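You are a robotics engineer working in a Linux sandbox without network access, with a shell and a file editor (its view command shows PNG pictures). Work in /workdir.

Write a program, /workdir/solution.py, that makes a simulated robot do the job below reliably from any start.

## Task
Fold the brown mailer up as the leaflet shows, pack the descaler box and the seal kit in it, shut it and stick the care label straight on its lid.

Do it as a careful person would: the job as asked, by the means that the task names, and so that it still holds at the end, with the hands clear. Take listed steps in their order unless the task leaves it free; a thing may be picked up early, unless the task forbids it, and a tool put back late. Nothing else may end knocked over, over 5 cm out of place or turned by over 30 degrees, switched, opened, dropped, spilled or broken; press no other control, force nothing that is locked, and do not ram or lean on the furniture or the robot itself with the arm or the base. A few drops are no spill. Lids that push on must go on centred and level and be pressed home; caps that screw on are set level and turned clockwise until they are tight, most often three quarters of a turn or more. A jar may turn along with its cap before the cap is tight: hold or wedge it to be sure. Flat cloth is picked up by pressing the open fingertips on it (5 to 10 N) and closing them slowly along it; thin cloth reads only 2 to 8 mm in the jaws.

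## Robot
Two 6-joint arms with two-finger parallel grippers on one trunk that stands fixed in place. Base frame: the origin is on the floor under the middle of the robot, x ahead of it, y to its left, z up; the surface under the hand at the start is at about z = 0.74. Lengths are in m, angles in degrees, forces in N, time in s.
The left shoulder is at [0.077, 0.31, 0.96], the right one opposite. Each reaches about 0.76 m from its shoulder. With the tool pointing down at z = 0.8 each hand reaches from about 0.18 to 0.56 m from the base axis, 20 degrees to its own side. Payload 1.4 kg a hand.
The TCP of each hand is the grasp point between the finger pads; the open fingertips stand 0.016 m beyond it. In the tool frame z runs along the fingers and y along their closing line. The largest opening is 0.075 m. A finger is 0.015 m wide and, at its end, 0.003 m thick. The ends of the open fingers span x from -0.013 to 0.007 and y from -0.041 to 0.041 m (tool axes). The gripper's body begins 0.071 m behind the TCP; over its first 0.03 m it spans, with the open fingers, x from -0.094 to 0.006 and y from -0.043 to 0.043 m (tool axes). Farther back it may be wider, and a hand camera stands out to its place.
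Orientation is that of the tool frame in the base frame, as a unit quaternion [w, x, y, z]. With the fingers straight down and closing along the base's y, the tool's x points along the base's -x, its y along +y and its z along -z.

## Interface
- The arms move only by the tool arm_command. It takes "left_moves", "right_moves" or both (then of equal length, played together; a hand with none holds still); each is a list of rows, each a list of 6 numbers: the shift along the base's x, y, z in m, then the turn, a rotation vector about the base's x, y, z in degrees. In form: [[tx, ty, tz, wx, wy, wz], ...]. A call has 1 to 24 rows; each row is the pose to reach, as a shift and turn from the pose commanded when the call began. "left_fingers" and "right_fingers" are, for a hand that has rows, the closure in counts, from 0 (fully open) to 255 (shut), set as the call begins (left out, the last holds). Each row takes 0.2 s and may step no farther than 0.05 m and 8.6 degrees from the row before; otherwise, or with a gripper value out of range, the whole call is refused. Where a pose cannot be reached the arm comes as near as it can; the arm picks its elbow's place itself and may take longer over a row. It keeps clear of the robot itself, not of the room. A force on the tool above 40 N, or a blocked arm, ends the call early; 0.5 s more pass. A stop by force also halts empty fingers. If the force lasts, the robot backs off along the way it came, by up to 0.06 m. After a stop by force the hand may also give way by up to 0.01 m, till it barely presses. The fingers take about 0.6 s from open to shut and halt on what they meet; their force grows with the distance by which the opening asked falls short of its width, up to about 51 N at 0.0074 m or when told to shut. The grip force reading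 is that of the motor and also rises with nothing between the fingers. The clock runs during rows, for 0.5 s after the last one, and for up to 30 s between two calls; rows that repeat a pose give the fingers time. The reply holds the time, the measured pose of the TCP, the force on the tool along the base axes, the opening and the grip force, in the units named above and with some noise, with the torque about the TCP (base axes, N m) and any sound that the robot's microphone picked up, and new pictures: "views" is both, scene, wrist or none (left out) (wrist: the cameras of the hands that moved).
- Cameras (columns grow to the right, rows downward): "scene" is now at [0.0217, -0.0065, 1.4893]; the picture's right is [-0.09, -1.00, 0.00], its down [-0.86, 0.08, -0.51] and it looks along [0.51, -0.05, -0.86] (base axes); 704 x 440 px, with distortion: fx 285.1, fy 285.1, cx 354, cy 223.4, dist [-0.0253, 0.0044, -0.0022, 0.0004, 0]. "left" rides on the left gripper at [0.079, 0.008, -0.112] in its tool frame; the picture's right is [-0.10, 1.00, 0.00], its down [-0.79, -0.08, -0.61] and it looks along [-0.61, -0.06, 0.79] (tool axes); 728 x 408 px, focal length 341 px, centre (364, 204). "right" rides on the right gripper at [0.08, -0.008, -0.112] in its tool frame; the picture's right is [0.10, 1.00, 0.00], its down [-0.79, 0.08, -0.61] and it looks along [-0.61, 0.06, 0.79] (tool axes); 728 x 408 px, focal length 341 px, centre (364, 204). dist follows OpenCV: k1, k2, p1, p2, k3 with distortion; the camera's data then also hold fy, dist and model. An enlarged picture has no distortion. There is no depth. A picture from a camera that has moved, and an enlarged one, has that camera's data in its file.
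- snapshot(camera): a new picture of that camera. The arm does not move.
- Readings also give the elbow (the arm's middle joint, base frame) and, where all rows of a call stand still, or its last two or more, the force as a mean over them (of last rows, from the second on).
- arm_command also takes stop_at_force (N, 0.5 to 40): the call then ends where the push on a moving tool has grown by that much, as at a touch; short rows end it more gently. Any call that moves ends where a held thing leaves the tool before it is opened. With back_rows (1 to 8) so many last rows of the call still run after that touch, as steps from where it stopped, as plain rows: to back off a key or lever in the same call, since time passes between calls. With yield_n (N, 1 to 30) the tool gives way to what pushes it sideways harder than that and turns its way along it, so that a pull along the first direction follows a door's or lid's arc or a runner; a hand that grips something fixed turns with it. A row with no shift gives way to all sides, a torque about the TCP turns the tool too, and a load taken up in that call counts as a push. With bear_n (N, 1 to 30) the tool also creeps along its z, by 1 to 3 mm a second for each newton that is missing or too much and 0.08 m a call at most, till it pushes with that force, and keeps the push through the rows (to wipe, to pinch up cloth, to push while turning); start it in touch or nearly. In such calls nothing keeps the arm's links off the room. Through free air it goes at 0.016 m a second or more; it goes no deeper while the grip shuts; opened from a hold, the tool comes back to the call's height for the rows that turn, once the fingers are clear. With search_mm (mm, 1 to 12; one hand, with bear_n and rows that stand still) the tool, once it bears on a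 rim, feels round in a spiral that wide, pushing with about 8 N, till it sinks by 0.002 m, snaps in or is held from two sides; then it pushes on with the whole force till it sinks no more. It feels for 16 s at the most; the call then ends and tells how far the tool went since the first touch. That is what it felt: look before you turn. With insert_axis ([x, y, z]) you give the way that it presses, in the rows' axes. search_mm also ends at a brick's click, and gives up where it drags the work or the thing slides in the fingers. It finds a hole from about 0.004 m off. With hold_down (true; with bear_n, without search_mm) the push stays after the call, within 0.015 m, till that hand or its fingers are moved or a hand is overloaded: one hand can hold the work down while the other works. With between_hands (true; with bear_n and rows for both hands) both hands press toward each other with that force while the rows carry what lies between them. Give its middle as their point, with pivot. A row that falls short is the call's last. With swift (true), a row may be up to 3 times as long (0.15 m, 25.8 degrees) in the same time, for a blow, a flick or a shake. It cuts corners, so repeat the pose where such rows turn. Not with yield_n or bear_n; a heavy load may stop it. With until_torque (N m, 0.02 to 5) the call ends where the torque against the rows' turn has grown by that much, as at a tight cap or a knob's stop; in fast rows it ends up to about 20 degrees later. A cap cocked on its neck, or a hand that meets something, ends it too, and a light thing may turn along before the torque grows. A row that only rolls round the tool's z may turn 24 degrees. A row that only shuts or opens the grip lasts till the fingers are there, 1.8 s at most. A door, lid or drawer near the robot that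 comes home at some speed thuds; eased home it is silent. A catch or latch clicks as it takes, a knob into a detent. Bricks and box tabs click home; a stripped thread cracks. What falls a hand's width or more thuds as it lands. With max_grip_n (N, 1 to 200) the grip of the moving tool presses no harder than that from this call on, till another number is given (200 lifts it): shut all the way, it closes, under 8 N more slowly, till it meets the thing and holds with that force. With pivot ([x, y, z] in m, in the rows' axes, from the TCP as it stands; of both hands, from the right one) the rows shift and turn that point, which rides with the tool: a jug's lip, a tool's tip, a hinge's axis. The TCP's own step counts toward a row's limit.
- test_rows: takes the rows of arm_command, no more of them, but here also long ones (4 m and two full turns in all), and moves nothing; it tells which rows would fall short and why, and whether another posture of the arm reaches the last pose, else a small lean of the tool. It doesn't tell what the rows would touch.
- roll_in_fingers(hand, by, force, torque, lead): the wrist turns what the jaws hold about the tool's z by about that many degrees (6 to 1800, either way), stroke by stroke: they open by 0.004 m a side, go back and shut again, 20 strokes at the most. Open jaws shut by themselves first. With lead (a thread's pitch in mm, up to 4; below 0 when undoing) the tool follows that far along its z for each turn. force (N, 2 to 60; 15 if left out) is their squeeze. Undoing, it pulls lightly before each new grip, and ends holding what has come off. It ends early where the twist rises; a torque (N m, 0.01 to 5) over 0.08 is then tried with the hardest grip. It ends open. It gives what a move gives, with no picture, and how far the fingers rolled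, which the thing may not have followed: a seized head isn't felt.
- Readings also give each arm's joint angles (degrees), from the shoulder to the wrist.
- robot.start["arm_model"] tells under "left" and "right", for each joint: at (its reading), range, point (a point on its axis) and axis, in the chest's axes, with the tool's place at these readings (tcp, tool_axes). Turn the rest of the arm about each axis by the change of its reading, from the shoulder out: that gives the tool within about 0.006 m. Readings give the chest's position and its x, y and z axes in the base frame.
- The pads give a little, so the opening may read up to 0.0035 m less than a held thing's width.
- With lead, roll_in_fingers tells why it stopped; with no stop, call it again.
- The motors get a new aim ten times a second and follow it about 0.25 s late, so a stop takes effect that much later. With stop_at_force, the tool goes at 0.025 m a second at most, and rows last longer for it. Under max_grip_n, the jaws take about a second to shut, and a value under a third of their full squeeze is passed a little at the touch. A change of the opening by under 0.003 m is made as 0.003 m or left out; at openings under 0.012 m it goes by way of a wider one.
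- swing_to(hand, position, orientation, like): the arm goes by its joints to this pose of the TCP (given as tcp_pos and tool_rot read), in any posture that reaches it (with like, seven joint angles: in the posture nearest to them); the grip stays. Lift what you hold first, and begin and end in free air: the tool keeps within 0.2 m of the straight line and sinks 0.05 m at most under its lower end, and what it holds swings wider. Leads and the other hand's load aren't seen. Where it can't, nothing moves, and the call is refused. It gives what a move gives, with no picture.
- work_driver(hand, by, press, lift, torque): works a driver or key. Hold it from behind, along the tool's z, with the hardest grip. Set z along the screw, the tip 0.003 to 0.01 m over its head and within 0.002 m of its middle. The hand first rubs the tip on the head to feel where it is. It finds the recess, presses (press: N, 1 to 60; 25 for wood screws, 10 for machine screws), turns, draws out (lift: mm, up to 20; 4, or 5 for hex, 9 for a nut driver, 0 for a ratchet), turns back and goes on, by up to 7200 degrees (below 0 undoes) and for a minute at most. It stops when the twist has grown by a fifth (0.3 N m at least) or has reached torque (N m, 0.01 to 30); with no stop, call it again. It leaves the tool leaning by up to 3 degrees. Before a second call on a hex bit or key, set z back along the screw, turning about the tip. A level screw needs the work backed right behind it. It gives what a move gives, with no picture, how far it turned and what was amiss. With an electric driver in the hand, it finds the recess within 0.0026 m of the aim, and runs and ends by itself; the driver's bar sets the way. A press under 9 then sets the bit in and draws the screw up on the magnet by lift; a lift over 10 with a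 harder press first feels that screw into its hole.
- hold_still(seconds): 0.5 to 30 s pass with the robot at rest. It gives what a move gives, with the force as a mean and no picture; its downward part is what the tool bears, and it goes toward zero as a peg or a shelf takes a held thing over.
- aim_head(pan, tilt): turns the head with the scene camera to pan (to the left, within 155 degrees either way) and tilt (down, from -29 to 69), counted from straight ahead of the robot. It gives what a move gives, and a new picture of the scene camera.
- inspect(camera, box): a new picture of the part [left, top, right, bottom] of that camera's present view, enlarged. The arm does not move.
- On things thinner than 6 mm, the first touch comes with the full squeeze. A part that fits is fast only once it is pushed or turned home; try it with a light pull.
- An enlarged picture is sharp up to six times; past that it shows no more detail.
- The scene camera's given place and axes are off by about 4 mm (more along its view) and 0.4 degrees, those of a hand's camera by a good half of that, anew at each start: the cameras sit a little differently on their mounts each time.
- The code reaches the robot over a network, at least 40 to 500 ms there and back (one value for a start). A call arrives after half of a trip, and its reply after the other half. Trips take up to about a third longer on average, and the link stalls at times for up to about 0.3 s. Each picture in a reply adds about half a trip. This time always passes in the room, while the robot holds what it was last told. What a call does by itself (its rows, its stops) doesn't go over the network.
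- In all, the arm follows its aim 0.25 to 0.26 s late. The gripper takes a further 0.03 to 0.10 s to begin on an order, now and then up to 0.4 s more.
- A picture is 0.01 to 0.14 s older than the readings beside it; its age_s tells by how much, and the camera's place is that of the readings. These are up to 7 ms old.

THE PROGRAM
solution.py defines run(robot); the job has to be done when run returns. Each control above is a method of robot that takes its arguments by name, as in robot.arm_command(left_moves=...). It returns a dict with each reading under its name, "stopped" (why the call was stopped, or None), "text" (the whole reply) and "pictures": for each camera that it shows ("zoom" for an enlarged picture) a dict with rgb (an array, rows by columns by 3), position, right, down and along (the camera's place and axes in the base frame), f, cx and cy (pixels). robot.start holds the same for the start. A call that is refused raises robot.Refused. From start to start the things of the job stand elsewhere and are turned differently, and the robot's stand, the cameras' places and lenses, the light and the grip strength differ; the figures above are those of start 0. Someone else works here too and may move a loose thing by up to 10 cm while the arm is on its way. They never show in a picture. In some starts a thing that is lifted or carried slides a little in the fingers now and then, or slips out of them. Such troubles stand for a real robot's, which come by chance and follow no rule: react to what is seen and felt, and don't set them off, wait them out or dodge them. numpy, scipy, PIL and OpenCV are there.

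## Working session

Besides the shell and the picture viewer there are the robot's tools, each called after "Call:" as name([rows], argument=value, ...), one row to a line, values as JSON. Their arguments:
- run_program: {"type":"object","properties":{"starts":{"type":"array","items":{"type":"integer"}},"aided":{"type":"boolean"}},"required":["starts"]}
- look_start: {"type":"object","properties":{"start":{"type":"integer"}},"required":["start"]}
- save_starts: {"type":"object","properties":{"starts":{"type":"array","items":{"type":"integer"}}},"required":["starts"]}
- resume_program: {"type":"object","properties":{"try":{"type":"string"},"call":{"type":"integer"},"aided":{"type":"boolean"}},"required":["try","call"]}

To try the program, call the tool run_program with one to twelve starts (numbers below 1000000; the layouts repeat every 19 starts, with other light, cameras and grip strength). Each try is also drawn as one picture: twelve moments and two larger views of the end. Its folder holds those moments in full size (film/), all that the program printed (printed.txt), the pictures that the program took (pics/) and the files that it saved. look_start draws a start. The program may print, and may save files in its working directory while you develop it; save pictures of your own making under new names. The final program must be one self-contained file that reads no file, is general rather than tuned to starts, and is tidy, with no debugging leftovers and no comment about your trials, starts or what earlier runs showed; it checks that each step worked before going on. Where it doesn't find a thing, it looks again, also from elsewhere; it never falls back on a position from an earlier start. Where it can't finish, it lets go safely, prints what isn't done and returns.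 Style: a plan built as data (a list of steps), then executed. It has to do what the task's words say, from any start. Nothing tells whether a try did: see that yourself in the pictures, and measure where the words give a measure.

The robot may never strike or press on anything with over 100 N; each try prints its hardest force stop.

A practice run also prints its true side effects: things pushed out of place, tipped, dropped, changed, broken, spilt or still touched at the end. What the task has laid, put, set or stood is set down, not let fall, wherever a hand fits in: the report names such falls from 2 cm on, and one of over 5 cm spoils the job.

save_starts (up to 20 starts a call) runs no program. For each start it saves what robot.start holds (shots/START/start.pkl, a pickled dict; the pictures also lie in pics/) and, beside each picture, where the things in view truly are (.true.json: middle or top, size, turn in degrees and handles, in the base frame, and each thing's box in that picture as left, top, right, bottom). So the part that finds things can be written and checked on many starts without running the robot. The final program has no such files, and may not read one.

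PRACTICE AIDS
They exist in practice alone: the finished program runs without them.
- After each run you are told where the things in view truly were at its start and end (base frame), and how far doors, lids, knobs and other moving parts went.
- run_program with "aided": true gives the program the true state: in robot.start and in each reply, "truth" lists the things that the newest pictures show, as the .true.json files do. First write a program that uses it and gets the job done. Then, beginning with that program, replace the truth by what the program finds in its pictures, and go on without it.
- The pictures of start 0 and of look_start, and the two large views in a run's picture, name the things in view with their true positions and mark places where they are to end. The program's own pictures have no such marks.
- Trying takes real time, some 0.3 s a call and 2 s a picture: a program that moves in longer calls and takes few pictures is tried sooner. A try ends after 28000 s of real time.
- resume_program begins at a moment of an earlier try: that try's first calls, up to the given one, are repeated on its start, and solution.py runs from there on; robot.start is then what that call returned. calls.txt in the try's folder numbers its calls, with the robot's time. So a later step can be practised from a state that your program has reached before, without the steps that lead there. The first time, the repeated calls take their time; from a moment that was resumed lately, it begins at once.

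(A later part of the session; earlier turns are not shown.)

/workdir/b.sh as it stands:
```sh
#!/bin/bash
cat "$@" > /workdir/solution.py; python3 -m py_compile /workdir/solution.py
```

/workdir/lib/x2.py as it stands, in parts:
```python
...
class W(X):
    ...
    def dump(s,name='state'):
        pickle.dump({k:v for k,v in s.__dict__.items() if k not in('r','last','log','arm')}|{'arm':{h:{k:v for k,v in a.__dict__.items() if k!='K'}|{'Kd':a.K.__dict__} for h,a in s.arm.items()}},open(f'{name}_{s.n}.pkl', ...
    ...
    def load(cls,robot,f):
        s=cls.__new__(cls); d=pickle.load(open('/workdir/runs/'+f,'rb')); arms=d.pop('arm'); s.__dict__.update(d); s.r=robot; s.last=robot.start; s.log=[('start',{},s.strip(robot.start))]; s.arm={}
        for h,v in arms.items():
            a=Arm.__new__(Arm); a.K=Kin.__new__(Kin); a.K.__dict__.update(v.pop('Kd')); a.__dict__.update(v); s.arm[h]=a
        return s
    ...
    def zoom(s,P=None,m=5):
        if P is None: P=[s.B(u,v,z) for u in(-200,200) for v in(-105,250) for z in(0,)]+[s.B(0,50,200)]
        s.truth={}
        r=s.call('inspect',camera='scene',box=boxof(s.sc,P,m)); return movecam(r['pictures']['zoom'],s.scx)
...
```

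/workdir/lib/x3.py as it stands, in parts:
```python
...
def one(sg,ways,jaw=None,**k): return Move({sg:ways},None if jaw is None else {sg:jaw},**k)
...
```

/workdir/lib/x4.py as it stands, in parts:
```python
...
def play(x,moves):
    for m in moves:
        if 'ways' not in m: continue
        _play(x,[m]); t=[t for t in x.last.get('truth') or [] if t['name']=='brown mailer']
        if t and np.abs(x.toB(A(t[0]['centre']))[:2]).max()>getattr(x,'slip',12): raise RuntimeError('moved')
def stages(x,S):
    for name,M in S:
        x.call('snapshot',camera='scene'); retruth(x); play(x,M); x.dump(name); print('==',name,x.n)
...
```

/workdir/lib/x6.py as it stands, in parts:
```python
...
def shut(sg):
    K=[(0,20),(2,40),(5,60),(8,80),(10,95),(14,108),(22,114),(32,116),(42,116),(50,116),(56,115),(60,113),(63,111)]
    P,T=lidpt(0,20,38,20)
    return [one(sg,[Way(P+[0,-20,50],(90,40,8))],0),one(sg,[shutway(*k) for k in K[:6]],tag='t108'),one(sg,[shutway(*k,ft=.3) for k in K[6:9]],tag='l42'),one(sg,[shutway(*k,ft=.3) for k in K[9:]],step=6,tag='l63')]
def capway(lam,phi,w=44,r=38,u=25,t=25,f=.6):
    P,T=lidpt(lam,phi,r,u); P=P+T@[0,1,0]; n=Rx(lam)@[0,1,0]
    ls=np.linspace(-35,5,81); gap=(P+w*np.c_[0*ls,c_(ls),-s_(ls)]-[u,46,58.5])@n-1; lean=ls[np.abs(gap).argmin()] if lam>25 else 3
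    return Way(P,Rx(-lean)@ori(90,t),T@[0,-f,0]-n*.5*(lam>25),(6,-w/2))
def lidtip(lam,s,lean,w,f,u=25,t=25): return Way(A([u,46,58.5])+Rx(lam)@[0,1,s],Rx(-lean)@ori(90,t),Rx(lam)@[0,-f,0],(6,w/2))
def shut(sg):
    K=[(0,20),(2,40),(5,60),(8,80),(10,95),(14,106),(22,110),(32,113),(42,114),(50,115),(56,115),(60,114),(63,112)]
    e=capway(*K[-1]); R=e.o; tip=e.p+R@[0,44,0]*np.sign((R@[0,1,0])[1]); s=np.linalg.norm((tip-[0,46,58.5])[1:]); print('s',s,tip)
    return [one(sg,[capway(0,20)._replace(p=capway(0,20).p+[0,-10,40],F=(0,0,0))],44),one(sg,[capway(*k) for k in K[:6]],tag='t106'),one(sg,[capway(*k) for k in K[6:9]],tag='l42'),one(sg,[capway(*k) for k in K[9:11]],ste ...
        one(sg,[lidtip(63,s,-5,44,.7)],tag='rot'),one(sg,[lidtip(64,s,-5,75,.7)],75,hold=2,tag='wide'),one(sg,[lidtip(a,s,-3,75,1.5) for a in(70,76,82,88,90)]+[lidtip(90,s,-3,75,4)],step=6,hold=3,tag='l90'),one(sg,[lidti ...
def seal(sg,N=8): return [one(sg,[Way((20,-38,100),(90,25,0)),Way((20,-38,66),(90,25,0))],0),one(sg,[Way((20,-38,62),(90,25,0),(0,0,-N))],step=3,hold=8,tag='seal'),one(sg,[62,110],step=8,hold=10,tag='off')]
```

```bash
cd /workdir && cat lib/x4.py lib/x5.py
```

```text
def State(**ang): return dict(state=ang)
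def Touch(*names): return dict(touch=names)
def home(yaw=0,z=115): return Way((190,-20,z),(yaw,22,0))
def hold(sg,u,v,o,N=24,z=3): return [one(sg,[Way((u,v,95),o),Way((u,v,z+7),o),Way((u,v,z),o),Way((u,v,z),o,(0,0,-N))],0)]
def unhold(sg,z=4): return [one(sg,[z,90])]
class Flap(Flap):
    def lift(s,top=45,F=4.5):
        L=s.L; s.w=75
        return [s.mv([s.at(L+12,80),s.at(L+10,15)],jaw=75),s.mv(s.land(),step=5),
            s.mv(s.push(F)+[s.at(L,2.5,3,-F)]*2+[s.at(L+1,2.5),s.at(L+3,0,3,0,-3)],step=2),
            s.mv(s.push(F)+[s.at(L*c_(a),L*s_(a),3,-F*c_(a),-F*s_(a)*.5) for a in(2,4,6,8,11,14,18,22,26,30,35,40,45) if a<=top],step=8,hold=2),
            s.mv([s.at(L*c_(a)+k,L*s_(a),3,-F) for a,F,k in((36,2,0),(28,1,0),(22,0,0),(16,0,2),(14,0,10))],step=3),s.mv([80],tag='lift '+s.name)]
    def bite(s,t=22):
        L=s.L; s.w=0
        return [s.mv([s.at(L+14,80,t)],jaw=0),s.mv([s.at(L+14,12,t)]),s.mv([s.at(L+8,4,t),s.at(L-2,4,t,-1)],step=4)]
    def arc(s,a,t=22,Fin=0,f=.7,ov=9):
        m=max(a,100-t); return s.at(s.L*c_(a)-ov*c_(m)+2.5*s_(m),max(1,.75+s.L*s_(a)-ov*s_(m)-2*c_(m)*(a>90)),t,-f*s_(a)-Fin*c_(a),f*c_(a)-Fin*s_(a))
def side(sg): return Flap(sg,'side',(141,-15),(1,0),58.6,0,.04)
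def front(sg): return Flap(sg,'front',(50,-46),(0,-1),57.8,90,.136)
def wing(sg): return Flap(sg,'wing',(72.8,158),(1,0),49.7,0,.07,15)
def lidway(w,rho,t=50,f=.5,u=58,lean=0):
    n=A([0,-s_(w),c_(w)]); return Way(A([u,46+rho*c_(w),.75+rho*s_(w)])-n*(6*s_(w)+2*abs(c_(w))+.75),(0,t,lean),f*n)
def backwall(sg):
    W=lambda u,z,t,F=0:Way((u,156,z),(0,t,-18),(F,0,0)); g=wing(sg); S=SD[sg]
    up=lambda w,f=.4:(lambda y:y._replace(F=y.F+[np.interp(w,[30,70],[-1.5,0]),0,0]))(lidway(w,np.interp(w,[20,70,90,120],[110,105,85,50]),np.interp(w,[10,40,130,150],[54,50,50,45]),f,np.interp(w,[10,45,80],[75,70,58]),np.interp(w,[20,60],[-18,0])))
    M=[Touch('lid','back','wing'+S,'be'+S)]+g.bite()+[g.mv([g.arc(a,t,1,.4) for a,t in((20,26),(26,32),(32,38))],step=8)]
    M+=[one(sg,[W(98,5,46),W(88,4,52,-1),W(77,4,54,-1.5)],step=5),one(sg,[up(w) for w in(5,10,15,20,30,40)],step=8),one(sg,[up(w) for w in(50,60,70,80,85)],step=12,tag='lid85'),
        one(sg,[lidway(w,105,f=0,u=62) for w in range(75,14,-10)],step=12)]+unhold(-sg)+hold(-sg,126,0,(0,30,0))
    M+=[one(sg,[lidway(w,105,f=.2,u=62) for w in range(25,76,10)]+[up(w) for w in range(80,131,10)],step=12),
        one(sg,[up(w,f) for w,f in((140,1),(150,2),(158,3),(165,4))],step=10,hold=20),one(sg,[up(165,4)],hold=20,tag='165'),
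        one(sg,[lidway(w,48,50,0) for w in range(150,74,-10)],step=8),State(**{'back':90,'lid':3,'wing'+S:27,'beR':-10,'beL':-10}),one(sg,[Way((150,75,70),(0,45,0))],tag='back'),Touch(),one(sg,[Way((190,60,100),(0,35,0)),home()])]
    return M
def frontwall(sg):
    f=front(sg)
    return [one(sg,[home(90),Way((120,-110,100),(90,0,-22))]),Touch('front')]+f.bite()+[f.mv([f.arc(a,22,2) for a in range(16,65,8)],step=8),f.mv([f.arc(a,22) for a in range(72,137,8)],step=8),
        f.mv([f.arc(a,22,0,k) for a,k in((144,1.5),(152,2.5),(160,3.5),(165,4))],step=8,hold=20),f.mv([f.arc(165,22,0,4)],hold=20,tag='165'),f.mv([f.arc(a,22,0,0) for a in range(150,69,-10)]+[90],step=8,tag='front'),
        State(front=88,feR=-10,feL=-10),Touch(),one(sg,[home(90),home()])]
BLADE=A([(a,t*k,-b) for a,b,t in((6.5,0,1.7),(-5.5,0,1.7),(7,8,3.1),(-12.8,8,3.1)) for k in(1,-1)])
def earway(s,e,T,r=32,f=.45,z=None):
    T=A(T,float); h,*o=[np.interp(e,T[:,0],T[:,i]) for i in range(1,5)]
    d=A([c_(e),-s*s_(e),0]); n=A([-s_(e),-s*c_(e),0]); R=rv([0,o[1],0])@rv([-o[2],0,0])@Rz(90+o[0])@DOWN
    return Way(A([78.4,s*46,h if z is None else z])+r*d-n*((BLADE@R.T@n).max()+.75),o,f*n)
def backear(sg):
    T1=[(0,7,0,40,5),(34,8,0,40,-5),(68,9,0,45,-25),(100,9,0,48,-28)]
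    T2=[(34,22,0,42,-12),(60,22,0,46,-24),(90,19,10,48,-30),(100,18,45,45,-30),(112,17,80,35,-28),(130,15,90,5,-26),(165,11,90,0,-28)]; o=(0,40,5); e='be'+SD[sg]
    out=[(90,6,90,5,-12),(120,7,90,0,-20),(150,10,90,0,-26)]
    return [one(sg,[Way((165,75,90),o),Way((155,75,14),o)],0),Touch(e,'out'+SD[sg]),one(sg,[Way((112,72,8),o)]),one(sg,[earway(1,a,T1) for a in np.linspace(-12,104,13)],hold=8,tag='e104'),one(sg,[earway(1,a,T1,f=0) for a in(90,75,60,45,30)]),
        one(sg,[earway(1,a,T2) for a in range(30,101,10)]),one(sg,[earway(1,a,T2) for a in range(110,151,10)]),one(sg,[earway(1,a,T2,f=.9) for a in(158,167)],hold=20,tag='e167'),
        one(sg,[earway(1,a,out,f=0) for a in(150,135,120,105)]+[Way((95,-4,8),(90,5,-10))]),State(**{e:95}),one(sg,[Way((110,-10,40),(90,5,-10)),Way((130,-15,90),(90,10,-5))],tag=e),Touch(),one(sg,[home(90),home()])]
def frontear(sg):
    T=[(-10,7,-55,7,-10),(10,8,-55,7,-14),(30,9,-48,7,-20),(50,10,-45,9,-25),(90,10,-45,21,-26),(130,8,-45,35,-14),(150,6,-42,40,-6),(170,6,-35,35,4)]; e='fe'+SD[sg]; W=lambda a,**k:earway(-1,a,T,36,**k)
    return [one(sg,[Way((160,-70,100),(-30,10,-5)),Way((125,-80,90),T[0][2:])],0),Touch(e,'out'+SD[sg]),one(sg,[Way((113,-76,8),T[0][2:])]),one(sg,[W(a) for a in range(-20,151,10)]),
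        one(sg,[W(a,f=1) for a in(160,170)],hold=15,tag='e170'),one(sg,[W(a,z=5,f=0) for a in range(160,89,-14)]+[Way((100,-15,8),(-45,21,-26))]),State(**{e:97}),one(sg,[Way((125,-15,90),(-45,21,-26))],tag=e),Touch(),one(sg,[home()])]
def nudges(sg):
    o=(90,0,-22); S=SD[sg]
    return [one(sg,[Way((190,90,110),(0,40,0)),lidway(48,100,u=150,f=0)],0),Touch('lid','wing'+S),one(sg,[lidway(48,100,u=62,f=0)]),one(sg,[lidway(w,100,u=62,f=.1) for w in(55,65,75,85,92,96)],step=10),
        one(sg,[lidway(70,100,u=62,f=0),Way((165,95,110),(0,45,0))]),Touch(),one(sg,[Way((190,70,110),(0,35,0)),home(),home(90),Way((120,-100,100),o),Way((50,-80,90),o),Way((50,-76,48),o)]),Touch('front'),
        one(sg,[Way((50,-45,48),o)],step=5),one(sg,[Way((50,-70,48),o),Way((60,-80,90),o)],tag='nudged'),Touch(),one(sg,[Way((120,-100,100),o),home(90),home()])]
def sideway(th,al,r,t,lean=0,w=0,f=.2,v=-4):
    d=A([c_(al),0,s_(al)]); n=A([-s_(al),0,c_(al)]); K=A([80.6+58.1*c_(th),v,.75+58.1*s_(th)])+2.5*A([c_((al+th)/2),0,s_((al+th)/2)])
    return Way(K+r*d-n*(2.5 if al<150 else 1),(0,t,lean),f*n,(0,w/2))
def sideroll(sg):
    S=SD[sg]
    def early(th,dl,t):
        al=th+dl; m=max(al,100-t); w=sideway(th,al,58,t,v=-15); return w._replace(p=w.p+A([-10*c_(m),0,-10*s_(m)]),F=w.F+A([-.5,0,0]))
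    sp=lambda u,z,w:Way((u,-4,z),(0,0,-32),(0,0,0),(0,-w/2)); ip=lambda u,z,t,F:Way((u,-4,z),(0,t,-32),F,(0,6.5))
    M=[Touch('in'+S,'out'+S,'top'+S,'fe'+S,'be'+S)]+side(sg).bite()+[one(sg,[early(*a) for a in((2,14,26),(6,19,32),(11,22,38),(17,25,44),(24,25,46))],step=8,tag='th24')]
    M+=[one(sg,[sideway(th,th+22,r,t,l) for th,r,t,l in((32,47,46,0),(42,47,44,-5),(52,47,38,-12),(62,47,30,-20),(72,47,22,-27),(82,45,14,-30),(88,45,8,-32))],step=10,tag='th88')]
    M+=[one(sg,[sideway(88,110,45,5,-32,48)],48),one(sg,[sideway(90,al,44,0,-32,48,.45) for al in(130,150,170,190,210)],step=10,tag='al210')]
    M+=[one(sg,[sp(83,27,32)],32),one(sg,[sp(83,20,22)],22),one(sg,[sp(83,14,13)],13,tag='13'),one(sg,[ip(72,12,-4,(.5,0,0)),ip(74.5,12,-7,(1,0,0)),ip(74.5,8,-7,(1,0,-2))],hold=2,tag='in')]
    return M+[one(sg,[sp(90,10,24)],24,tag='open'),one(sg,[100],tag='up'),State(**{'out'+S:90,'top'+S:90,'in'+S:90,'fe'+S:90,'be'+S:90}),Touch(),one(sg,[Way((170,-25,110),(0,15,-20)),home(),home(90)])]
def click(sg,N=8):
    o=(90,26,-8); W=lambda z,F=0:Way((78,-12,z),o,(0,0,-F))
    return [Touch('top'+SD[sg],'out'+SD[sg],'in'+SD[sg]),one(sg,[W(90),W(65)],0),one(sg,[W(60,2),W(60,N)],step=3,hold=2,tag='click')]
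def prelifts():
    M=[Touch('base')]+hold(1,45,15,(0,30,0))+[Touch('inL')]+side(-1).lift()+[State(inL=14),Touch('base')]+unhold(1)+[one(1,[home()])]+hold(-1,45,15,(0,30,0))
    return M+[Touch('inR')]+side(1).lift()+[State(inR=14),Touch('front')]+front(1).lift()+[State(front=18),Touch('wingR'),one(1,[home()])]+wing(1).lift()+[State(wingR=14),Touch('base')]+unhold(-1)+hold(-1,35,-12,(0,40,-25))
def angs(x):
    T={t['name']:t for t in x.last.get('truth') or []}; a={n:T['brown mailer '+t] for n,t in TNAME.items() if 'brown mailer '+t in T}; v={n:t['now'] for n,t in a.items()}; m=T.get('brown mailer')
    if m:
        Rm=Rz(m['yaw'])
        for k,par in(('be','back'),('fe','front'),('wing','L')):
            for sd,sg in(('R',1),('L',-1)):
                if k+sd in a and par not in v:
                    ax=-sg*A(a[k+sd]['axis'])@Rm; v[par]=np.degrees(np.arctan2(ax[2],ax[1])) if k!='fe' else np.degrees(np.arctan2(-ax[2],ax[1]))
        if 'L' in v and 'back' in v: v.setdefault('lid',(v['L']-v['back']+90)%360-90)
        v.pop('L',0)
    old=x.__dict__.setdefault('said',{}); ch={k:v[k] for k in TNAME if k in v and abs(v[k]-old.get(k,0))>1.9}; old.update(ch)
    out=' '.join(f'{k}={a:.0f}' for k,a in ch.items())
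    if m:
        d=x.toB(A(m['centre'])); dy=(m['yaw']-np.degrees(np.arctan2(x.Rm[1,0],x.Rm[0,0]))+180)%360-180
        if np.abs(d[:2]).max()>2 or abs(dy)>1.2 or m['tilt']>1: out+=f' @{d.round().astype(int)} {dy:.0f} t{m["tilt"]}'
    return out
_play=play
def play(x,moves):
    for m in moves:
        if 'ways' not in m: continue
        _play(x,[m]); t=[t for t in x.last.get('truth') or [] if t['name']=='brown mailer']
        if t and np.abs(x.toB(A(t[0]['centre']))[:2]).max()>getattr(x,'slip',12): raise RuntimeError('moved')
def stages(x,S):
    for name,M in S:
        x.call('snapshot',camera='scene'); retruth(x); play(x,M); x.dump(name); print('==',name,x.n)
def swap(sg): return [Touch('outL','outR')]+hold(sg,126,0,(0,30,0))+unhold(-sg)+[Touch(),one(-sg,[home()])]
FOLD=[('pre',prelifts()),('back',backwall(1)),('front',frontwall(1)),('earsR',backear(1)+frontear(1)),('swap',swap(1)),('earsL',backear(-1)+frontear(-1)),('nudge',nudges(-1)),('rollL',sideroll(-1)+click(-1,14)+[Touch('outR')]+unhold(1)),('rollR',sideroll(1)+click(1))]
def go(s,left=None,right=None,lf=None,rf=None,step=0.049,deg=8.5,hold=0,**kw):
    P={h:s.path(h,w,step,deg) for h,w in(('left',left),('right',right)) if w is not None}
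    n=max(len(v) for v in P.values())+hold
    for h in P: P[h]+=[P[h][-1]]*(n-len(P[h]))
    i=0; s.heard=getattr(s,'heard',[])
    while i<n:
        k=dict(kw); was=dict(s.cmd)
        for h in P:
            p0,R0=s.cmd[h]; k[h+'_moves']=[[float(x) for x in list(p-p0)+list(rvec(R@R0.T))] for p,R in P[h][i:i+24]]; s.cmd[h]=P[h][i:i+24][-1]
        if lf is not None:k['left_fingers']=int(lf)
        if rf is not None:k['right_fingers']=int(rf)
        r=s.call('arm_command',**k)
        extra=[l for l in r['text'].split('\n') if not l.split(':')[0] in KNOWN and not l.startswith('stop')]; s.heard+=extra
        if r['stopped'] or extra: print('  !!',s.n,(r['stopped'] or '')[:70],[e[:150] for e in extra])
        if any('reach' in e or 'meet' in e for e in extra): raise RuntimeError('short')
        if r['stopped']:
            for h in s.cmd: s.cmd[h]=s.read(h)
            if 'held thing' not in r['stopped']: raise RuntimeError('force')
            i+=int(re.search(r'row (\d+)',r['stopped'])[1])-1
            go(s,**{h:[P[h][i] if h in P else was[h]] for h in s.cmd}); i+=1
        else: i+=24
    return r
X.go=go
def slide(x,goal,yaw,gain=1.3):
    Rg=x.Rm.T@Rz(yaw); t=x.toB(A([*goal,ZT])); o=(0,10,0); W={}
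    for sg in(1,-1):
        p0=A([sg*110,0,2.5]); d=(t+Rg@p0-p0)*[sg,1,0]; p0=A([110,0,2.5]); F=d/max(np.linalg.norm(d),10)*2.5+[0,0,-3]
        W[sg]=[Way(p0+d*gain*k/12,o,F) for k in range(13)]+[Way(p0+d*gain,o,(0,0,-1)),30]
    return [Move({sg:[Way((110,0,60),o),Way((110,0,8),o)] for sg in W},{1:0,-1:0}),Move({sg:[Way((110,0,2.5),o),Way((110,0,2.5),o,(0,0,-3))] for sg in W},step=3),Move(W,tag='slid')]
def nudge_back(sg,to=87):
    return [one(sg,[Way((190,90,110),(0,40,0)),lidway(48,100,u=150,f=0)],0),Touch('lid','wing'+SD[sg]),one(sg,[lidway(48,100,u=62,f=0)]),one(sg,[lidway(w,100,u=62,f=.1) for w in(55,65,75,to-4,to)],step=10),
        one(sg,[lidway(65,100,u=62,f=0),Way((165,95,110),(0,45,0))],tag='nudged'),Touch(),one(sg,[Way((190,70,110),(0,35,0)),home()])]
def rollup(sg):
    M=sideroll(sg); i=[k for k,m in enumerate(M) if m.get('tag')=='13'][0]; return M[:i+1]
def seat(sg,grip=6,N=9):
    W=lambda z,F=0:Way((78.1,-4,z),(0,0,-32),(0,0,-F)); S=SD[sg]
    return [one(sg,[W(15)],0,hold=6,tag='pinch',max_grip_n=grip),one(sg,[W(14,N/2),W(12,N),W(8,N)],step=2,hold=2,tag='drag'),one(sg,[W(10)]),State(**{'out'+S:90,'top'+S:90,'in'+S:90,'fe'+S:90,'be'+S:90})]
def lift(s,top=45,F=4.5):
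    L=s.L; s.w=75; arc=lambda a,F,k=0:s.at(L*c_(a)+k,L*s_(a),3,-F*c_(a),-F*s_(a)*.5); A_=(2,4,6,8,11,14,18,22,26,30,35,40,45)
    M=[s.mv([s.at(L+12,80),s.at(L+10,15)],jaw=75),s.mv(s.land(),step=5),s.mv(s.push(F)+[s.at(L,2.5,3,-F)]*2+[s.at(L+1,2.5),s.at(L+3,0,3,0,-3)],step=2)]
    M+=[s.mv(s.push(F)+[arc(a,F) for a in A_ if a<=26],step=8,tag='a26'),s.mv([arc(20,2),arc(14,1),arc(8,0,1),arc(5,0,5),s.at(L+3,0,3,0,-2)],step=3,tag='rel')]
    return M+[s.mv(s.push(F)+[arc(a,F) for a in A_ if a<=top],step=8,hold=2,tag='a45'),s.mv([arc(a,f,k) for a,f,k in((36,1.5,0),(28,1,0),(20,0,0),(12,0,2),(8,0,10))],step=3),s.mv([80],tag='lift '+s.name)]
Flap.lift=lift
FOLD[0]=('pre',prelifts())
def ori(yaw,tu=0,tv=0): return rv([0,tu,0])@rv([-tv,0,0])@Rz(90+yaw)@DOWN
def world(x,sg,w):
    m=A([sg,1,1.]); R=w.o if np.ndim(w.o)==2 else ori(*w.o)
    return x.B(*(A(w.p)*m)),x.Rm@(m[:,None]*R*[1,sg,1]),x.Rm@(A(w.F)*m),TIP+A([w.pt[0],sg*w.pt[1],0])*1e-3
def unwing(sg,to=-38,t=17):
    def W(a,d=41,s=115,w=None):
        T=Rx(np.interp(a,[-45,10],[4,0]) if w is None else w-90); return Way(A([72.8,46,.75])+T@(Rz(-a)@[d,0,s]),T@Rz(-a)@ori(90,t))
    S=SD[sg]
    return [one(sg,[Way((170,-10,170),(45,22,0)),W(27,55,160)],44),Touch('wing'+S),one(sg,[W(27)]),one(sg,[W(27)],0,hold=3),one(sg,[W(a) for a in np.linspace(27,to,9)],hold=15,tag='bent'),
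        one(sg,[W(a) for a in np.linspace(to,-8,4)]),one(sg,[W(-8)],44,hold=2),State(**{'wing'+S:-5}),one(sg,[W(-8,55,165)],tag='unwing'),Touch(),one(sg,[Way((180,-10,160),(60,22,0)),home()])]
def seat(sg,grip=5,N=8):
    W=lambda z,F=0:Way((78.1,-4,z),(0,0,-32),(0,0,-F)); S=SD[sg]; sp=lambda u,z,w:Way((u,-4,z),(0,0,-32),(0,0,0),(0,-w/2))
    return [one(sg,[sp(83,27,32)],32),one(sg,[sp(83,20,24),sp(83,15,24)],24,tag='24'),one(sg,[W(18)],0,hold=3,tag='pinch',max_grip_n=200),one(sg,[W(18)],0,hold=4,tag='light',max_grip_n=grip),one(sg,[W(17,N/2),W(15,N),W(12,N)],step=2,hold=2,tag='drag'),one(sg,[W(14)],tag='end'),State(**{'out'+S:90,'top'+S:90,'in'+S:90,'fe'+S:90,'be'+S:90})]
def rollup(sg):
    M=sideroll(sg); i=[k for k,m in enumerate(M) if m.get('tag')=='al210'][0]; return M[:i+1]
def floorhold(sg): return [Touch('base'),one(sg,[Way((130,-20,110),(0,25,-22))])]+hold(sg,12,3,(0,28,-30),N=15)
```

```bash
cd /workdir && cat lib/x6.py exp/e33.py exp/e34.py
```

```text
def press(P,n,o,f=0,F=0):
    R=o if np.ndim(o)==2 else ori(*o); n=A(n,float); return Way(A(P)-n*((BLADE@R.T@n).max()+.75),o,f*n+F)
def tophold(sg,N=10): return [Touch('top'+SD[sg],'out'+SD[sg],'in'+SD[sg])]+hold(sg,79,-12,(0,30,-20),N,60.5)
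def pack(x,name,u):
    t=x.truth[name]; c=x.toB(A(t['centre']))*[-1,1,1]; d=x.Rm.T@A([c_(t['yaw']),s_(t['yaw']),0])*[-1,1,1]; yaw=(np.degrees(np.arctan2(d[0],-d[1]))+45)%180-45
    o=Rz(yaw)@ori(0,0,-33); P=lambda z:Way([c[0],c[1],z],o); Q=lambda z,v=2,F=0:Way((u,v,z),(0,0,-33),(0,0,-F))
    return [one(-1,[P(110),P(40)],66),one(-1,[P(16)],step=8),one(-1,[P(16)],0,hold=5,max_grip_n=15,tag='grip'),one(-1,[P(30),P(100),Way((170,-30,100),(0,0,-33)),Q(100,-25),Q(80)],tag='over'),one(-1,[Q(14),Q(9.5),Q(9,2,1)],step=8,tag='down'),
        one(-1,[Q(9.5)],55,hold=2),one(-1,[Q(30),Q(100,-15)],tag='left',max_grip_n=200),one(-1,[Way((170,-30,110),(0,10,-25))])]
def wingway(a,f=.4,d=40,s=50):
    T=A([(0,90,45,0),(60,90,47,-8),(120,90,45,-16),(175,90,40,-25)],float); o=[np.interp(a,T[:,0],T[:,i]) for i in(1,2,3)]
    lid=np.interp(a,[0,20,90,150,175],[0,8,0,-8,-12])*(f>0); L=Rx(lid)
    return press(A([72.8,46,58.5])+L@(Rz(-a)@[d,0,s]),L@Rz(-a)@[0,-1,0],o,f)
def foldwing(sg,top=172):
    S=SD[sg]
    return [one(sg,[Way((170,-10,120),(90,35,0)),Way((165,72,115),(90,45,0))],0),Touch('wing'+S),one(sg,[wingway(a) for a in np.r_[-35,np.arange(-10,top,13),top]],hold=12,tag='wing max'),
        one(sg,[wingway(a,0) for a in(150,130,110,95)]+[Way((100,0,110),(90,45,-10))],tag='wing rest'),State(**{'wing'+S:95}),Touch(),one(sg,[Way((170,-15,120),(90,30,0)),home()])]
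def lidpt(lam,phi,r,u):
    L=Rx(lam); T=Rx(lam+phi); return A([u,46,58.5])+L@[0,0,90.2]+T@[0,0,r],T
def foldtuck(sg,top=90,t=25):
    def W(lam,phi,r=33):
        P,T=lidpt(lam,phi,r,20); return Way(P,T@ori(90,t))
    K=[(-15*k,top*k) for k in np.linspace(0,1,9)]
    return [one(sg,[Way((170,-10,200),(60,22,0)),Way((90,40,235),(90,t,0)),W(0,0,75)],44),Touch('tuck'),one(sg,[W(0,0)]),one(sg,[W(0,0)],0,hold=3),one(sg,[W(*k) for k in K],hold=8,tag='tuck max'),
        one(sg,[W(-5,45)]),one(sg,[W(-5,45)],30,hold=2),State(tuck=40),one(sg,[W(-5,45,75)],tag='tuck rest')]
def shutway(lam,phi,r=38,f=.6,ft=0,u=20):
    P,T=lidpt(lam,phi,r,u); return press(P,T@[0,-1,0],(90,40,np.interp(lam+phi,[50,110,167],[8,-8,-35])),f,ft*T@A([0,0,1.]))
def shut(sg):
    K=[(0,20),(2,40),(5,60),(8,80),(10,95),(14,108),(22,114),(32,116),(42,116),(50,116),(56,115),(60,113),(63,111)]
    P,T=lidpt(0,20,38,20)
    return [one(sg,[Way(P+[0,-20,50],(90,40,8))],0),one(sg,[shutway(*k) for k in K[:6]],tag='t108'),one(sg,[shutway(*k,ft=.3) for k in K[6:9]],tag='l42'),one(sg,[shutway(*k,ft=.3) for k in K[9:]],step=6,tag='l63')]
def capway(lam,phi,w=44,r=38,u=25,t=25,f=.6):
    P,T=lidpt(lam,phi,r,u); P=P+T@[0,1,0]; n=Rx(lam)@[0,1,0]
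    ls=np.linspace(-35,5,81); gap=(P+w*np.c_[0*ls,c_(ls),-s_(ls)]-[u,46,58.5])@n-1; lean=ls[np.abs(gap).argmin()] if lam>25 else 3
    return Way(P,Rx(-lean)@ori(90,t),T@[0,-f,0]-n*.5*(lam>25),(6,-w/2))
def lidtip(lam,s,lean,w,f,u=25,t=25): return Way(A([u,46,58.5])+Rx(lam)@[0,1,s],Rx(-lean)@ori(90,t),Rx(lam)@[0,-f,0],(6,w/2))
def shut(sg):
    K=[(0,20),(2,40),(5,60),(8,80),(10,95),(14,106),(22,110),(32,113),(42,114),(50,115),(56,115),(60,114),(63,112)]
    e=capway(*K[-1]); R=e.o; tip=e.p+R@[0,44,0]*np.sign((R@[0,1,0])[1]); s=np.linalg.norm((tip-[0,46,58.5])[1:]); print('s',s,tip)
    return [one(sg,[capway(0,20)._replace(p=capway(0,20).p+[0,-10,40],F=(0,0,0))],44),one(sg,[capway(*k) for k in K[:6]],tag='t106'),one(sg,[capway(*k) for k in K[6:9]],tag='l42'),one(sg,[capway(*k) for k in K[9:11]],step=6,tag='l56'),one(sg,[capway(*k) for k in K[11:]],step=6,tag='l63'),
        one(sg,[lidtip(63,s,-5,44,.7)],tag='rot'),one(sg,[lidtip(64,s,-5,75,.7)],75,hold=2,tag='wide'),one(sg,[lidtip(a,s,-3,75,1.5) for a in(70,76,82,88,90)]+[lidtip(90,s,-3,75,4)],step=6,hold=3,tag='l90'),one(sg,[lidtip(90,s,-3,75,0),lidtip(70,s,-3,75,0),110],step=5,tag='off')]
def seal(sg,N=8): return [one(sg,[Way((20,-38,100),(90,25,0)),Way((20,-38,66),(90,25,0))],0),one(sg,[Way((20,-38,62),(90,25,0),(0,0,-N))],step=3,hold=8,tag='seal'),one(sg,[62,110],step=8,hold=10,tag='off')]
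STATE='054_start14/earsL_155.pkl'
def release(sg): return [one(sg,[Way((78.1,-4,14),(0,0,-32))],26,hold=1,tag='open',max_grip_n=200),one(sg,[100],tag='up'),one(sg,[Way((170,-25,110),(0,15,-20))])]
def main(x):
    x.slip=14
    stages(x,[('nudge',nudge_back(-1)+unhold(1)+floorhold(1)),('rollL',rollup(-1)),('seatL',seat(-1)),('relL',release(-1)+unhold(1)+[one(1,[Way((150,-20,110),(0,25,-22))])]+floorhold(-1)),('rollR',rollup(1)),('seatR',seat(1)+release(1))]); x.zoom()
STATE='055_start14/seatR_205.pkl'
def main(x):
    x.slip=14
    stages(x,[('free',unhold(-1)+[one(-1,[Way((190,-20,120),(0,22,-15))])])]); x.call('snapshot',camera='left')
    stages(x,[('pack1',pack(x,'descaler box',-28))]); stages(x,[('pack2',pack(x,'seal kit',28))])
    stages(x,[('wingL',tophold(1)+foldwing(-1)),('wingR',unhold(1,62)+[one(1,[home()])]+tophold(-1)+foldwing(1)),('tuck',foldtuck(1)),('shut',shut(1))]); x.zoom()
```

```bash
cd /workdir && sed -i 's/n\*.5\*(lam>25),(6,-w\/2))/n*.5*(lam>25),(6,w\/2))/; s/Rx(lam)@\[0,-f,0\],(6,w\/2))/Rx(lam)@[0,-f,0],(6,-w\/2))/' lib/x6.py && tail -12 lib/x6.py | cut -c1-160 && cat > exp/e35.py <<'E'
STATE='056_start14/tuck_254.pkl'
def main(x):
    x.slip=14
    M=shut(1)
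    for i,m in enumerate(M):
        play(x,[m])
        if m.get('tag') in('t106','l42','l56','l63','wide','l90','off'): x.zoom()
    x.dump('shut')
    stages(x,[('seal',seal(1))]); x.zoom()
E
./b.sh lib/x[0-6].py exp/e35.py
```

```text
    return [one(sg,[Way(P+[0,-20,50],(90,40,8))],0),one(sg,[shutway(*k) for k in K[:6]],tag='t108'),one(sg,[shutway(*k,ft=.3) for k in K[6:9]],tag='l42'),one(sg
def capway(lam,phi,w=44,r=38,u=25,t=25,f=.6):
    P,T=lidpt(lam,phi,r,u); P=P+T@[0,1,0]; n=Rx(lam)@[0,1,0]
    ls=np.linspace(-35,5,81); gap=(P+w*np.c_[0*ls,c_(ls),-s_(ls)]-[u,46,58.5])@n-1; lean=ls[np.abs(gap).argmin()] if lam>25 else 3
    return Way(P,Rx(-lean)@ori(90,t),T@[0,-f,0]-n*.5*(lam>25),(6,w/2))
def lidtip(lam,s,lean,w,f,u=25,t=25): return Way(A([u,46,58.5])+Rx(lam)@[0,1,s],Rx(-lean)@ori(90,t),Rx(lam)@[0,-f,0],(6,-w/2))
def shut(sg):
    K=[(0,20),(2,40),(5,60),(8,80),(10,95),(14,106),(22,110),(32,113),(42,114),(50,115),(56,115),(60,114),(63,112)]
    e=capway(*K[-1]); R=e.o; tip=e.p+R@[0,44,0]*np.sign((R@[0,1,0])[1]); s=np.linalg.norm((tip-[0,46,58.5])[1:]); print('s',s,tip)
    return [one(sg,[capway(0,20)._replace(p=capway(0,20).p+[0,-10,40],F=(0,0,0))],44),one(sg,[capway(*k) for k in K[:6]],tag='t106'),one(sg,[capway(*k) for k in
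        one(sg,[lidtip(63,s,-5,44,.7)],tag='rot'),one(sg,[lidtip(64,s,-5,75,.7)],75,hold=2,tag='wide'),one(sg,[lidtip(a,s,-3,75,1.5) for a in(70,76,82,88,90)]+[
def seal(sg,N=8): return [one(sg,[Way((20,-38,100),(90,25,0)),Way((20,-38,66),(90,25,0))],0),one(sg,[Way((20,-38,62),(90,25,0),(0,0,-N))],step=3,hold=8,tag='sea
```

Call:
resume_program(try="056_start14", call=254, aided=true)

```text
start 14: the program ran to its end; ended at 673 s after 22 calls; force stops 0; side effects: cs box flap is still touched; cs box left roll is still touched; picture: runs/057_start14/film.png
truly, at the start (base frame, m): brown mailer middle [0.319, -0.082, 0.741], turned -91.0 degrees; descaler box middle [0.352, 0.183, 0.757], turned -109.0 degrees; brown mailer inside top [0.323, -0.082, 0.742], turned -91.0 degrees; seal kit middle [0.433, 0.159, 0.757], turned -104.0 degrees; care label middle [0.389, -0.513, 0.815], turned -55.0 degrees; brown mailer right inner wall middle [0.316, -0.253, 0.741], turned to -0.0 degrees (shut 90.0, open 0.0); brown mailer right wall top middle [0.316, -0.223, 0.741], turned to -0.0 degrees (shut 90.0, open 0.0); brown mailer right outer wall middle [0.317, -0.192, 0.741], turned to -0.0 degrees (shut 90.0, open 0.0); brown mailer right front ear middle [0.244, -0.178, 0.741], turned to -0.0 degrees (shut 90.0, open 0.0); brown mailer right back ear middle [0.39, -0.181, 0.741], turned to 0.0 degrees (shut 90.0, open 0.0); trim ring middle [0.481, 0.39, 0.758], turned -90.0 degrees; trim ring middle [0.481, 0.32, 0.758], turned -90.0 degrees; brown mailer right lid wing middle [0.467, -0.178, 0.741], turned to 0.0 degrees (shut 90.0, open 0.0); brown mailer front wall middle [0.245, -0.08, 0.741], turned to 0.0 degrees (shut 90.0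, open 0.0); brown mailer back wall middle [0.394, -0.083, 0.741], turned to -0.0 degrees (shut 90.0, open 0.0); panel dial middle [0.529, 0.39, 0.756], turned -90.0 degrees
truly, at the end (base frame, m): brown mailer middle [0.387, -0.106, 0.741], turned -90.0 degrees; descaler box middle [0.385, -0.144, 0.751], turned 1.0 degrees; seal kit middle [0.387, -0.077, 0.751], turned -1.0 degrees; care label middle [0.389, -0.513, 0.815], turned -55.0 degrees; brown mailer left lid wing middle [0.382, -0.037, 0.806], turned to 97.9 degrees (shut 90.0, open 0.0); brown mailer left wall top middle [0.387, -0.028, 0.799], turned to 88.5 degrees (shut 90.0, open 0.0); brown mailer tuck flap middle [0.332, -0.106, 0.839], turned to 53.3 degrees (shut 90.0, open 0.0); brown mailer left outer wall middle [0.387, -0.026, 0.77], turned to 90.4 degrees (shut 90.0, open 0.0); brown mailer left inner wall middle [0.387, -0.031, 0.771], turned to 90.8 degrees (shut 90.0, open 0.0); brown mailer left front ear middle [0.361, -0.028, 0.768], turned to 90.2 degrees (shut 90.0, open 0.0); brown mailer lid middle [0.394, -0.106, 0.824], turned to 55.4 degrees (shut 90.0, open 0.0); brown mailer right lid wing middle [0.382, -0.176, 0.806], turned to 97.9 degrees (shut 90.0, open 0.0); brown mailer right wall top middle [0.387, -0.185, 0.799], turned to 90.1 degrees (shut 90.0, open 0.0); brown mailer front wall middle [0.341, -0.106, 0.77], turned to 91.0 degrees (shut 90.0, open 0.0); brown mailer right inner wall middle [0.387, -0.182, 0.771], turned to 89.2 degrees (shut 90.0, open 0.0); brown mailer back wall middle [0.432, -0.106, 0.77], turned to 91.2 degrees (shut 90.0, open 0.0)
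truly, parts that move: brown mailer right inner wall turns from 90 (shut) to 0 (open) degrees: -0 at the start, -0 to 89.2 on the way, 89.2 at the end; brown mailer right wall top turns from 90 (shut) to 0 (open) degrees: -0 at the start, -0 to 90.2 on the way, 90.1 at the end; brown mailer right outer wall turns from 90 (shut) to 0 (open) degrees: -0 at the start, -0 to 90.4 on the way, 89.6 at the end; brown mailer right front ear turns from 90 (shut) to 0 (open) degrees: -0 at the start, -0 to 90.2 on the way, 89.9 at the end; brown mailer right back ear turns from 90 (shut) to 0 (open) degrees: 0 at the start, 0 to 0 on the way, 0 at the end; brown mailer right lid wing turns from 90 (shut) to 0 (open) degrees: 0 at the start, -9.3 to 172 on the way, 97.9 at the end; brown mailer front wall turns from 90 (shut) to 0 (open) degrees: 0 at the start, 0 to 91.3 on the way, 91 at the end; brown mailer back wall turns from 90 (shut) to 0 (open) degrees: -0 at the start, -0 to 91.3 on the way, 91.2 at the end
s 52.61806032809188 [25.     -0.3813 83.3483]
#256 t106 r[ 26  -8 128]e[1 1 1] back=91 lid=13 tuck=106
#258 l42 r[ 25 -27 100]e[0 4 9] lid=30 tuck=114
  !! 260 stopped in row 4 (right hand): the held thing left the tool; the comma []
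#261 l56 r[ 26 -35  75]e[1 1 4] lid=52
#263 l63 r[ 26 -37  62]e[1 2 1] lid=61
#265 rot r[26  4 84]e[1 4 1] front=90 lid=59 tuck=107
#266 wide r[25  7 86]e[0 7 4] lid=55 tuck=75
#268 l90 r[25 -2 61]e[0 4 1] lid=87 tuck=55
#270 off r[ 21 -40 110]e[2 1 0] lid=49 tuck=58
#274 seal r[ 22 -39  63]e[ 2 -1  1] lid=88 tuck=44
#275 off r[ 19 -38 110]e[-1  0  0] lid=55 tuck=53
== seal 275
end call 276 real 23
```

```bash
cd /workdir && ls runs/057_start14/pics | head -30; cat tools/montage.py; python3 tools/montage.py scratch/m.png 4 0.6 runs/057_start14/pics/*zoom*.png
```

```text
314_zoom.json
314_zoom.png
316_zoom.json
316_zoom.png
319_zoom.json
319_zoom.png
321_zoom.json
321_zoom.png
324_zoom.json
324_zoom.png
326_zoom.json
326_zoom.png
328_zoom.json
328_zoom.png
329_scene.json
329_scene.png
333_zoom.json
333_zoom.png
import sys, cv2, numpy as np
def montage(files, cols, out, scale=1.0, labels=None):
    ims=[cv2.imread(f) if isinstance(f,str) else f for f in files]
    ims=[cv2.resize(i,None,fx=scale,fy=scale,interpolation=cv2.INTER_AREA if scale<1 else cv2.INTER_CUBIC) for i in ims]
    h=max(i.shape[0] for i in ims); w=max(i.shape[1] for i in ims)
    rows=(len(ims)+cols-1)//cols
    M=np.zeros((rows*h,cols*w,3),np.uint8)
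    for k,i in enumerate(ims):
        i=i.copy()
        if labels is not None: cv2.putText(i,str(labels[k]),(4,16),0,0.55,(0,255,255),2)
        M[k//cols*h:k//cols*h+i.shape[0],k%cols*w:k%cols*w+i.shape[1]]=i
    cv2.imwrite(out,M)
if __name__=='__main__':
    out=sys.argv[1]; cols=int(sys.argv[2]); sc=float(sys.argv[3]); f=sys.argv[4:]
    montage(f,cols,out,sc,[x.split('/')[-1] for x in f])
```

View /workdir/scratch/m.png

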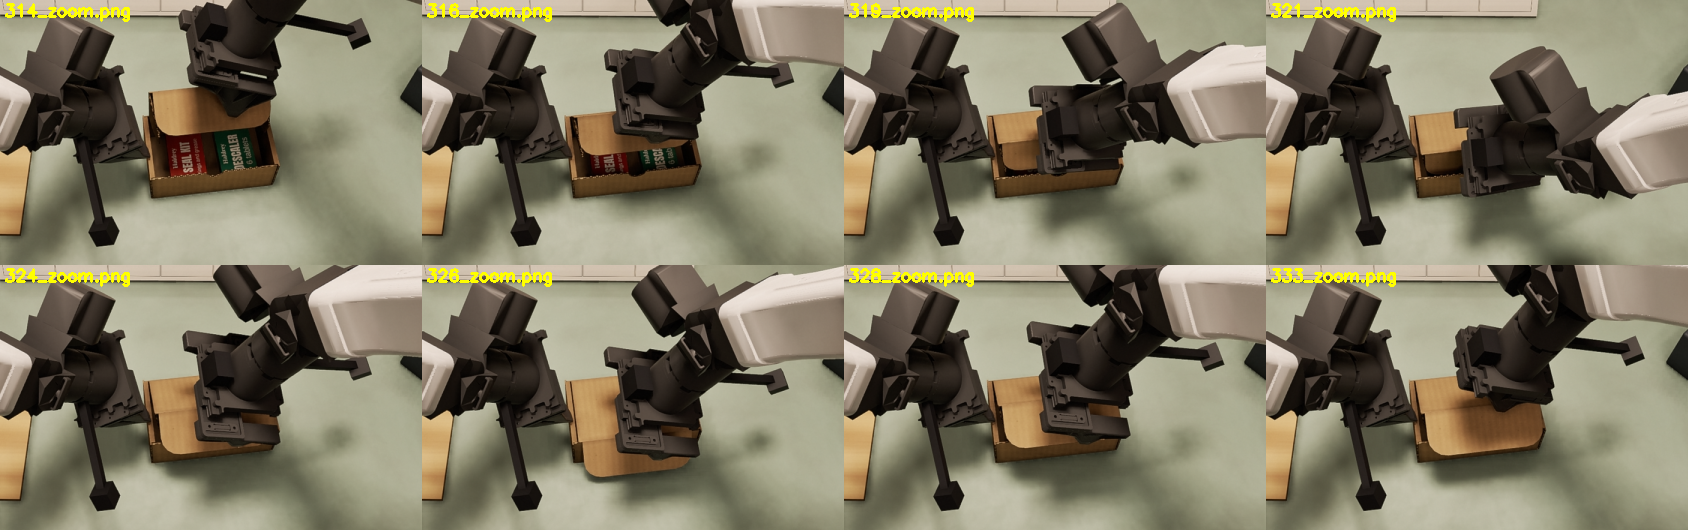

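```bash
cd /workdir && cat >> lib/x6.py <<'E'
def shut(sg,w=42,r=35):
    K=[(0,20),(2,40),(5,60),(8,80),(10,95),(14,106),(22,110),(32,111),(42,112),(50,112),(56,112),(60,112),(64,112)]; cw=lambda k:capway(*k,w=w,r=r)
    e=cw(K[-1]); R=e.o; tip=e.p-R@[0,w,0]; s=np.linalg.norm((tip-[0,46,58.5])[1:]); print('s',s,tip)
    return [one(sg,[cw((0,20))._replace(p=cw((0,20)).p+[0,-10,40],F=(0,0,0))],w),one(sg,[cw(k) for k in K[:6]],tag='t106'),one(sg,[cw(k) for k in K[6:9]],tag='l42'),one(sg,[cw(k) for k in K[9:11]],step=6,tag='l56'),one(sg,[cw(k) for k in K[11:]],step=6,tag='l63'),
        one(sg,[lidtip(a,s,l,w,1.5) for a,l in((66,-20),(70,-10),(75,-2))],step=6,tag='rot'),one(sg,[lidtip(a,s,2,w,2) for a in(82,88,90)]+[lidtip(90,s,3,w,5)],step=6,hold=3,tag='l90'),one(sg,[lidtip(90,s,3,w,0),lidtip(70,s,3,w,0),110],step=5,tag='off')]
E
sed -i "s/'wide'/'rot'/" exp/e35.py; ./b.sh lib/x[0-6].py exp/e35.py
```

```text
(no output)
```

Call:
resume_program(try="056_start14", call=254, aided=true)

```text
start 14: the program ran to its end; ended at 671 s after 20 calls; force stops 0; side effects: cs box left roll is still touched; picture: runs/058_start14/film.png
truly, at the start (base frame, m): brown mailer middle [0.319, -0.082, 0.741], turned -91.0 degrees; descaler box middle [0.352, 0.183, 0.757], turned -109.0 degrees; brown mailer inside top [0.323, -0.082, 0.742], turned -91.0 degrees; seal kit middle [0.433, 0.159, 0.757], turned -104.0 degrees; care label middle [0.389, -0.513, 0.815], turned -55.0 degrees; brown mailer right inner wall middle [0.316, -0.253, 0.741], turned to -0.0 degrees (shut 90.0, open 0.0); brown mailer right wall top middle [0.316, -0.223, 0.741], turned to -0.0 degrees (shut 90.0, open 0.0); brown mailer right outer wall middle [0.317,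 -0.192, 0.741], turned to -0.0 degrees (shut 90.0, open 0.0); brown mailer right front ear middle [0.244, -0.178, 0.741], turned to -0.0 degrees (shut 90.0, open 0.0); brown mailer right back ear middle [0.39, -0.181, 0.741], turned to 0.0 degrees (shut 90.0, open 0.0); trim ring middle [0.481, 0.39, 0.758], turned -90.0 degrees; trim ring middle [0.481, 0.32, 0.758], turned -90.0 degrees; brown mailer right lid wing middle [0.467, -0.178, 0.741], turned to 0.0 degrees (shut 90.0, open 0.0); brown mailer front wall middle [0.245, -0.08, 0.741], turned to 0.0 degrees (shut 90.0, open 0.0); brown mailer back wall middle [0.394, -0.083, 0.741], turned to -0.0 degrees (shut 90.0, open 0.0); panel dial middle [0.529, 0.39, 0.756], turned -90.0 degrees
truly, at the end (base frame, m): brown mailer middle [0.386, -0.106, 0.741], turned -90.0 degrees; descaler box middle [0.385, -0.144, 0.751], turned 1.0 degrees; seal kit middle [0.386, -0.077, 0.751], turned -1.0 degrees; care label middle [0.389, -0.513, 0.815], turned -55.0 degrees; brown mailer left wall top middle [0.387, -0.028, 0.799], turned to 88.5 degrees (shut 90.0, open 0.0); brown mailer left lid wing middle [0.387, -0.036, 0.776], turned to 98.0 degrees (shut 90.0, open 0.0); brown mailer left outer wall middle [0.387, -0.025, 0.77], turned to 90.5 degrees (shut 90.0, open 0.0); brown mailer left inner wall middle [0.387, -0.031, 0.771], turned to 90.8 degrees (shut 90.0, open 0.0); brown mailer left front ear middle [0.36, -0.028, 0.768], turned to 91.3 degrees (shut 90.0, open 0.0); brown mailer lid middle [0.386, -0.106, 0.797], turned to 91.5 degrees (shut 90.0, open 0.0); brown mailer right wall top middle [0.386, -0.185, 0.799], turned to 90.1 degrees (shut 90.0, open 0.0); brown mailer front wall middle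 [0.34, -0.106, 0.77], turned to 89.3 degrees (shut 90.0, open 0.0); brown mailer tuck flap middle [0.342, -0.106, 0.769], turned to 88.1 degrees (shut 90.0, open 0.0); brown mailer right lid wing middle [0.386, -0.176, 0.776], turned to 98.0 degrees (shut 90.0, open 0.0); brown mailer right inner wall middle [0.386, -0.182, 0.771], turned to 89.1 degrees (shut 90.0, open 0.0); brown mailer right outer wall middle [0.386, -0.187, 0.77], turned to 89.6 degrees (shut 90.0, open 0.0)
truly, parts that move: brown mailer right inner wall turns from 90 (shut) to 0 (open) degrees: -0 at the start, -0 to 89.1 on the way, 89.1 at the end; brown mailer right wall top turns from 90 (shut) to 0 (open) degrees: -0 at the start, -0 to 90.2 on the way, 90.1 at the end; brown mailer right outer wall turns from 90 (shut) to 0 (open) degrees: -0 at the start, -0 to 89.6 on the way, 89.6 at the end; brown mailer right front ear turns from 90 (shut) to 0 (open) degrees: -0 at the start, -0 to -0 on the way, -0 at the end; brown mailer right back ear turns from 90 (shut) to 0 (open) degrees: 0 at the start, 0 to 0 on the way, 0 at the end; brown mailer right lid wing turns from 90 (shut) to 0 (open) degrees: 0 at the start, 0 to 98.1 on the way, 98 at the end; brown mailer front wall turns from 90 (shut) to 0 (open) degrees: 0 at the start, 0 to 90.4 on the way, 89.3 at the end; brown mailer back wall turns from 90 (shut) to 0 (open) degrees: -0 at the start, -0 to 90.6 on the way, 90.6 at the end
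s 53.04165430873724 [25.     -1.2558 82.5895]
#256 t106 r[ 25  -6 131]e[0 1 2] back=91 lid=12 tuck=104
#258 l42 r[ 25 -27 101]e[0 4 6] lid=33 tuck=114
#260 l56 r[ 25 -35  80]e[0 2 5] lid=49
#262 l63 r[ 25 -36  67]e[0 2 3] lid=60
#264 rot r[26 -4 74]e[1 1 0] front=90 lid=74 tuck=102
#266 l90 r[26 -6 58]e[ 1  1 -2] lid=92 tuck=88
#268 off r[ 21 -25 109]e[ 1 -1 -1] 
#272 seal r[ 25 -42  58]e[ 5 -4 -4] 
#273 off r[ 22 -37 111]e[2 1 1] 
== seal 273
end call 274 real 31
```

```bash
cd /workdir; ls runs/058_start14/*.pkl; python3 tools/montage.py scratch/m.png 4 0.6 runs/058_start14/pics/*zoom*.png; python3 - <<'E'
import json,glob
for s in range(19):
    T=json.load(open(glob.glob(f'/workdir/shots/{s}/pics/*scene.true.json')[0]))['things']
    if s==0: print([t for t in T if 'label' in t['name'] or 'feed' in t['name']])
    print(s,[(t['name'],t.get('centre'),t.get('yaw')) for t in T if 'label' in t['name'] or 'feed' in t['name']])
E
```

```text
runs/058_start14/log.pkl
runs/058_start14/seal_273.pkl
runs/058_start14/shut_269.pkl
runs/058_start14/state_274.pkl
[{'name': 'care label', 'centre': [0.295, -0.404, 0.815], 'size': [0.08, 0.046, 0.0], 'yaw': -91.0, 'tilt': 0, 'foot_top_z': [0.815, 0.816], 'box': [476, 244, 512, 263]}]
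0 [('care label', [0.295, -0.404, 0.815], -91.0)]
1 [('care label', [0.431, -0.333, 0.815], -98.0)]
2 [('care label', [0.321, -0.427, 0.815], -99.0)]
3 [('care label', [0.539, -0.341, 0.815], -83.0)]
4 [('care label', [0.494, -0.383, 0.815], -126.0)]
5 [('care label', [0.474, -0.271, 0.815], -115.0)]
6 [('care label', [0.523, -0.354, 0.815], -107.0)]
7 [('care label', [0.389, -0.364, 0.815], -62.0)]
8 [('care label', [0.465, -0.409, 0.815], -83.0)]
9 [('care label', [0.521, -0.323, 0.815], -98.0)]
10 [('care label', [0.416, -0.363, 0.815], -79.0)]
11 [('care label', [0.308, -0.315, 0.815], -71.0)]
12 [('care label', [0.466, -0.467, 0.815], -83.0)]
13 [('care label', [0.475, -0.423, 0.815], -80.0)]
14 [('care label', [0.389, -0.513, 0.815], -55.0)]
15 [('care label', [0.463, -0.465, 0.815], -91.0)]
16 [('care label', [0.503, -0.453, 0.815], -81.0)]
17 [('care label', [0.471, -0.325, 0.815], -95.0)]
18 [('care label', [0.313, -0.463, 0.815], -55.0)]
```

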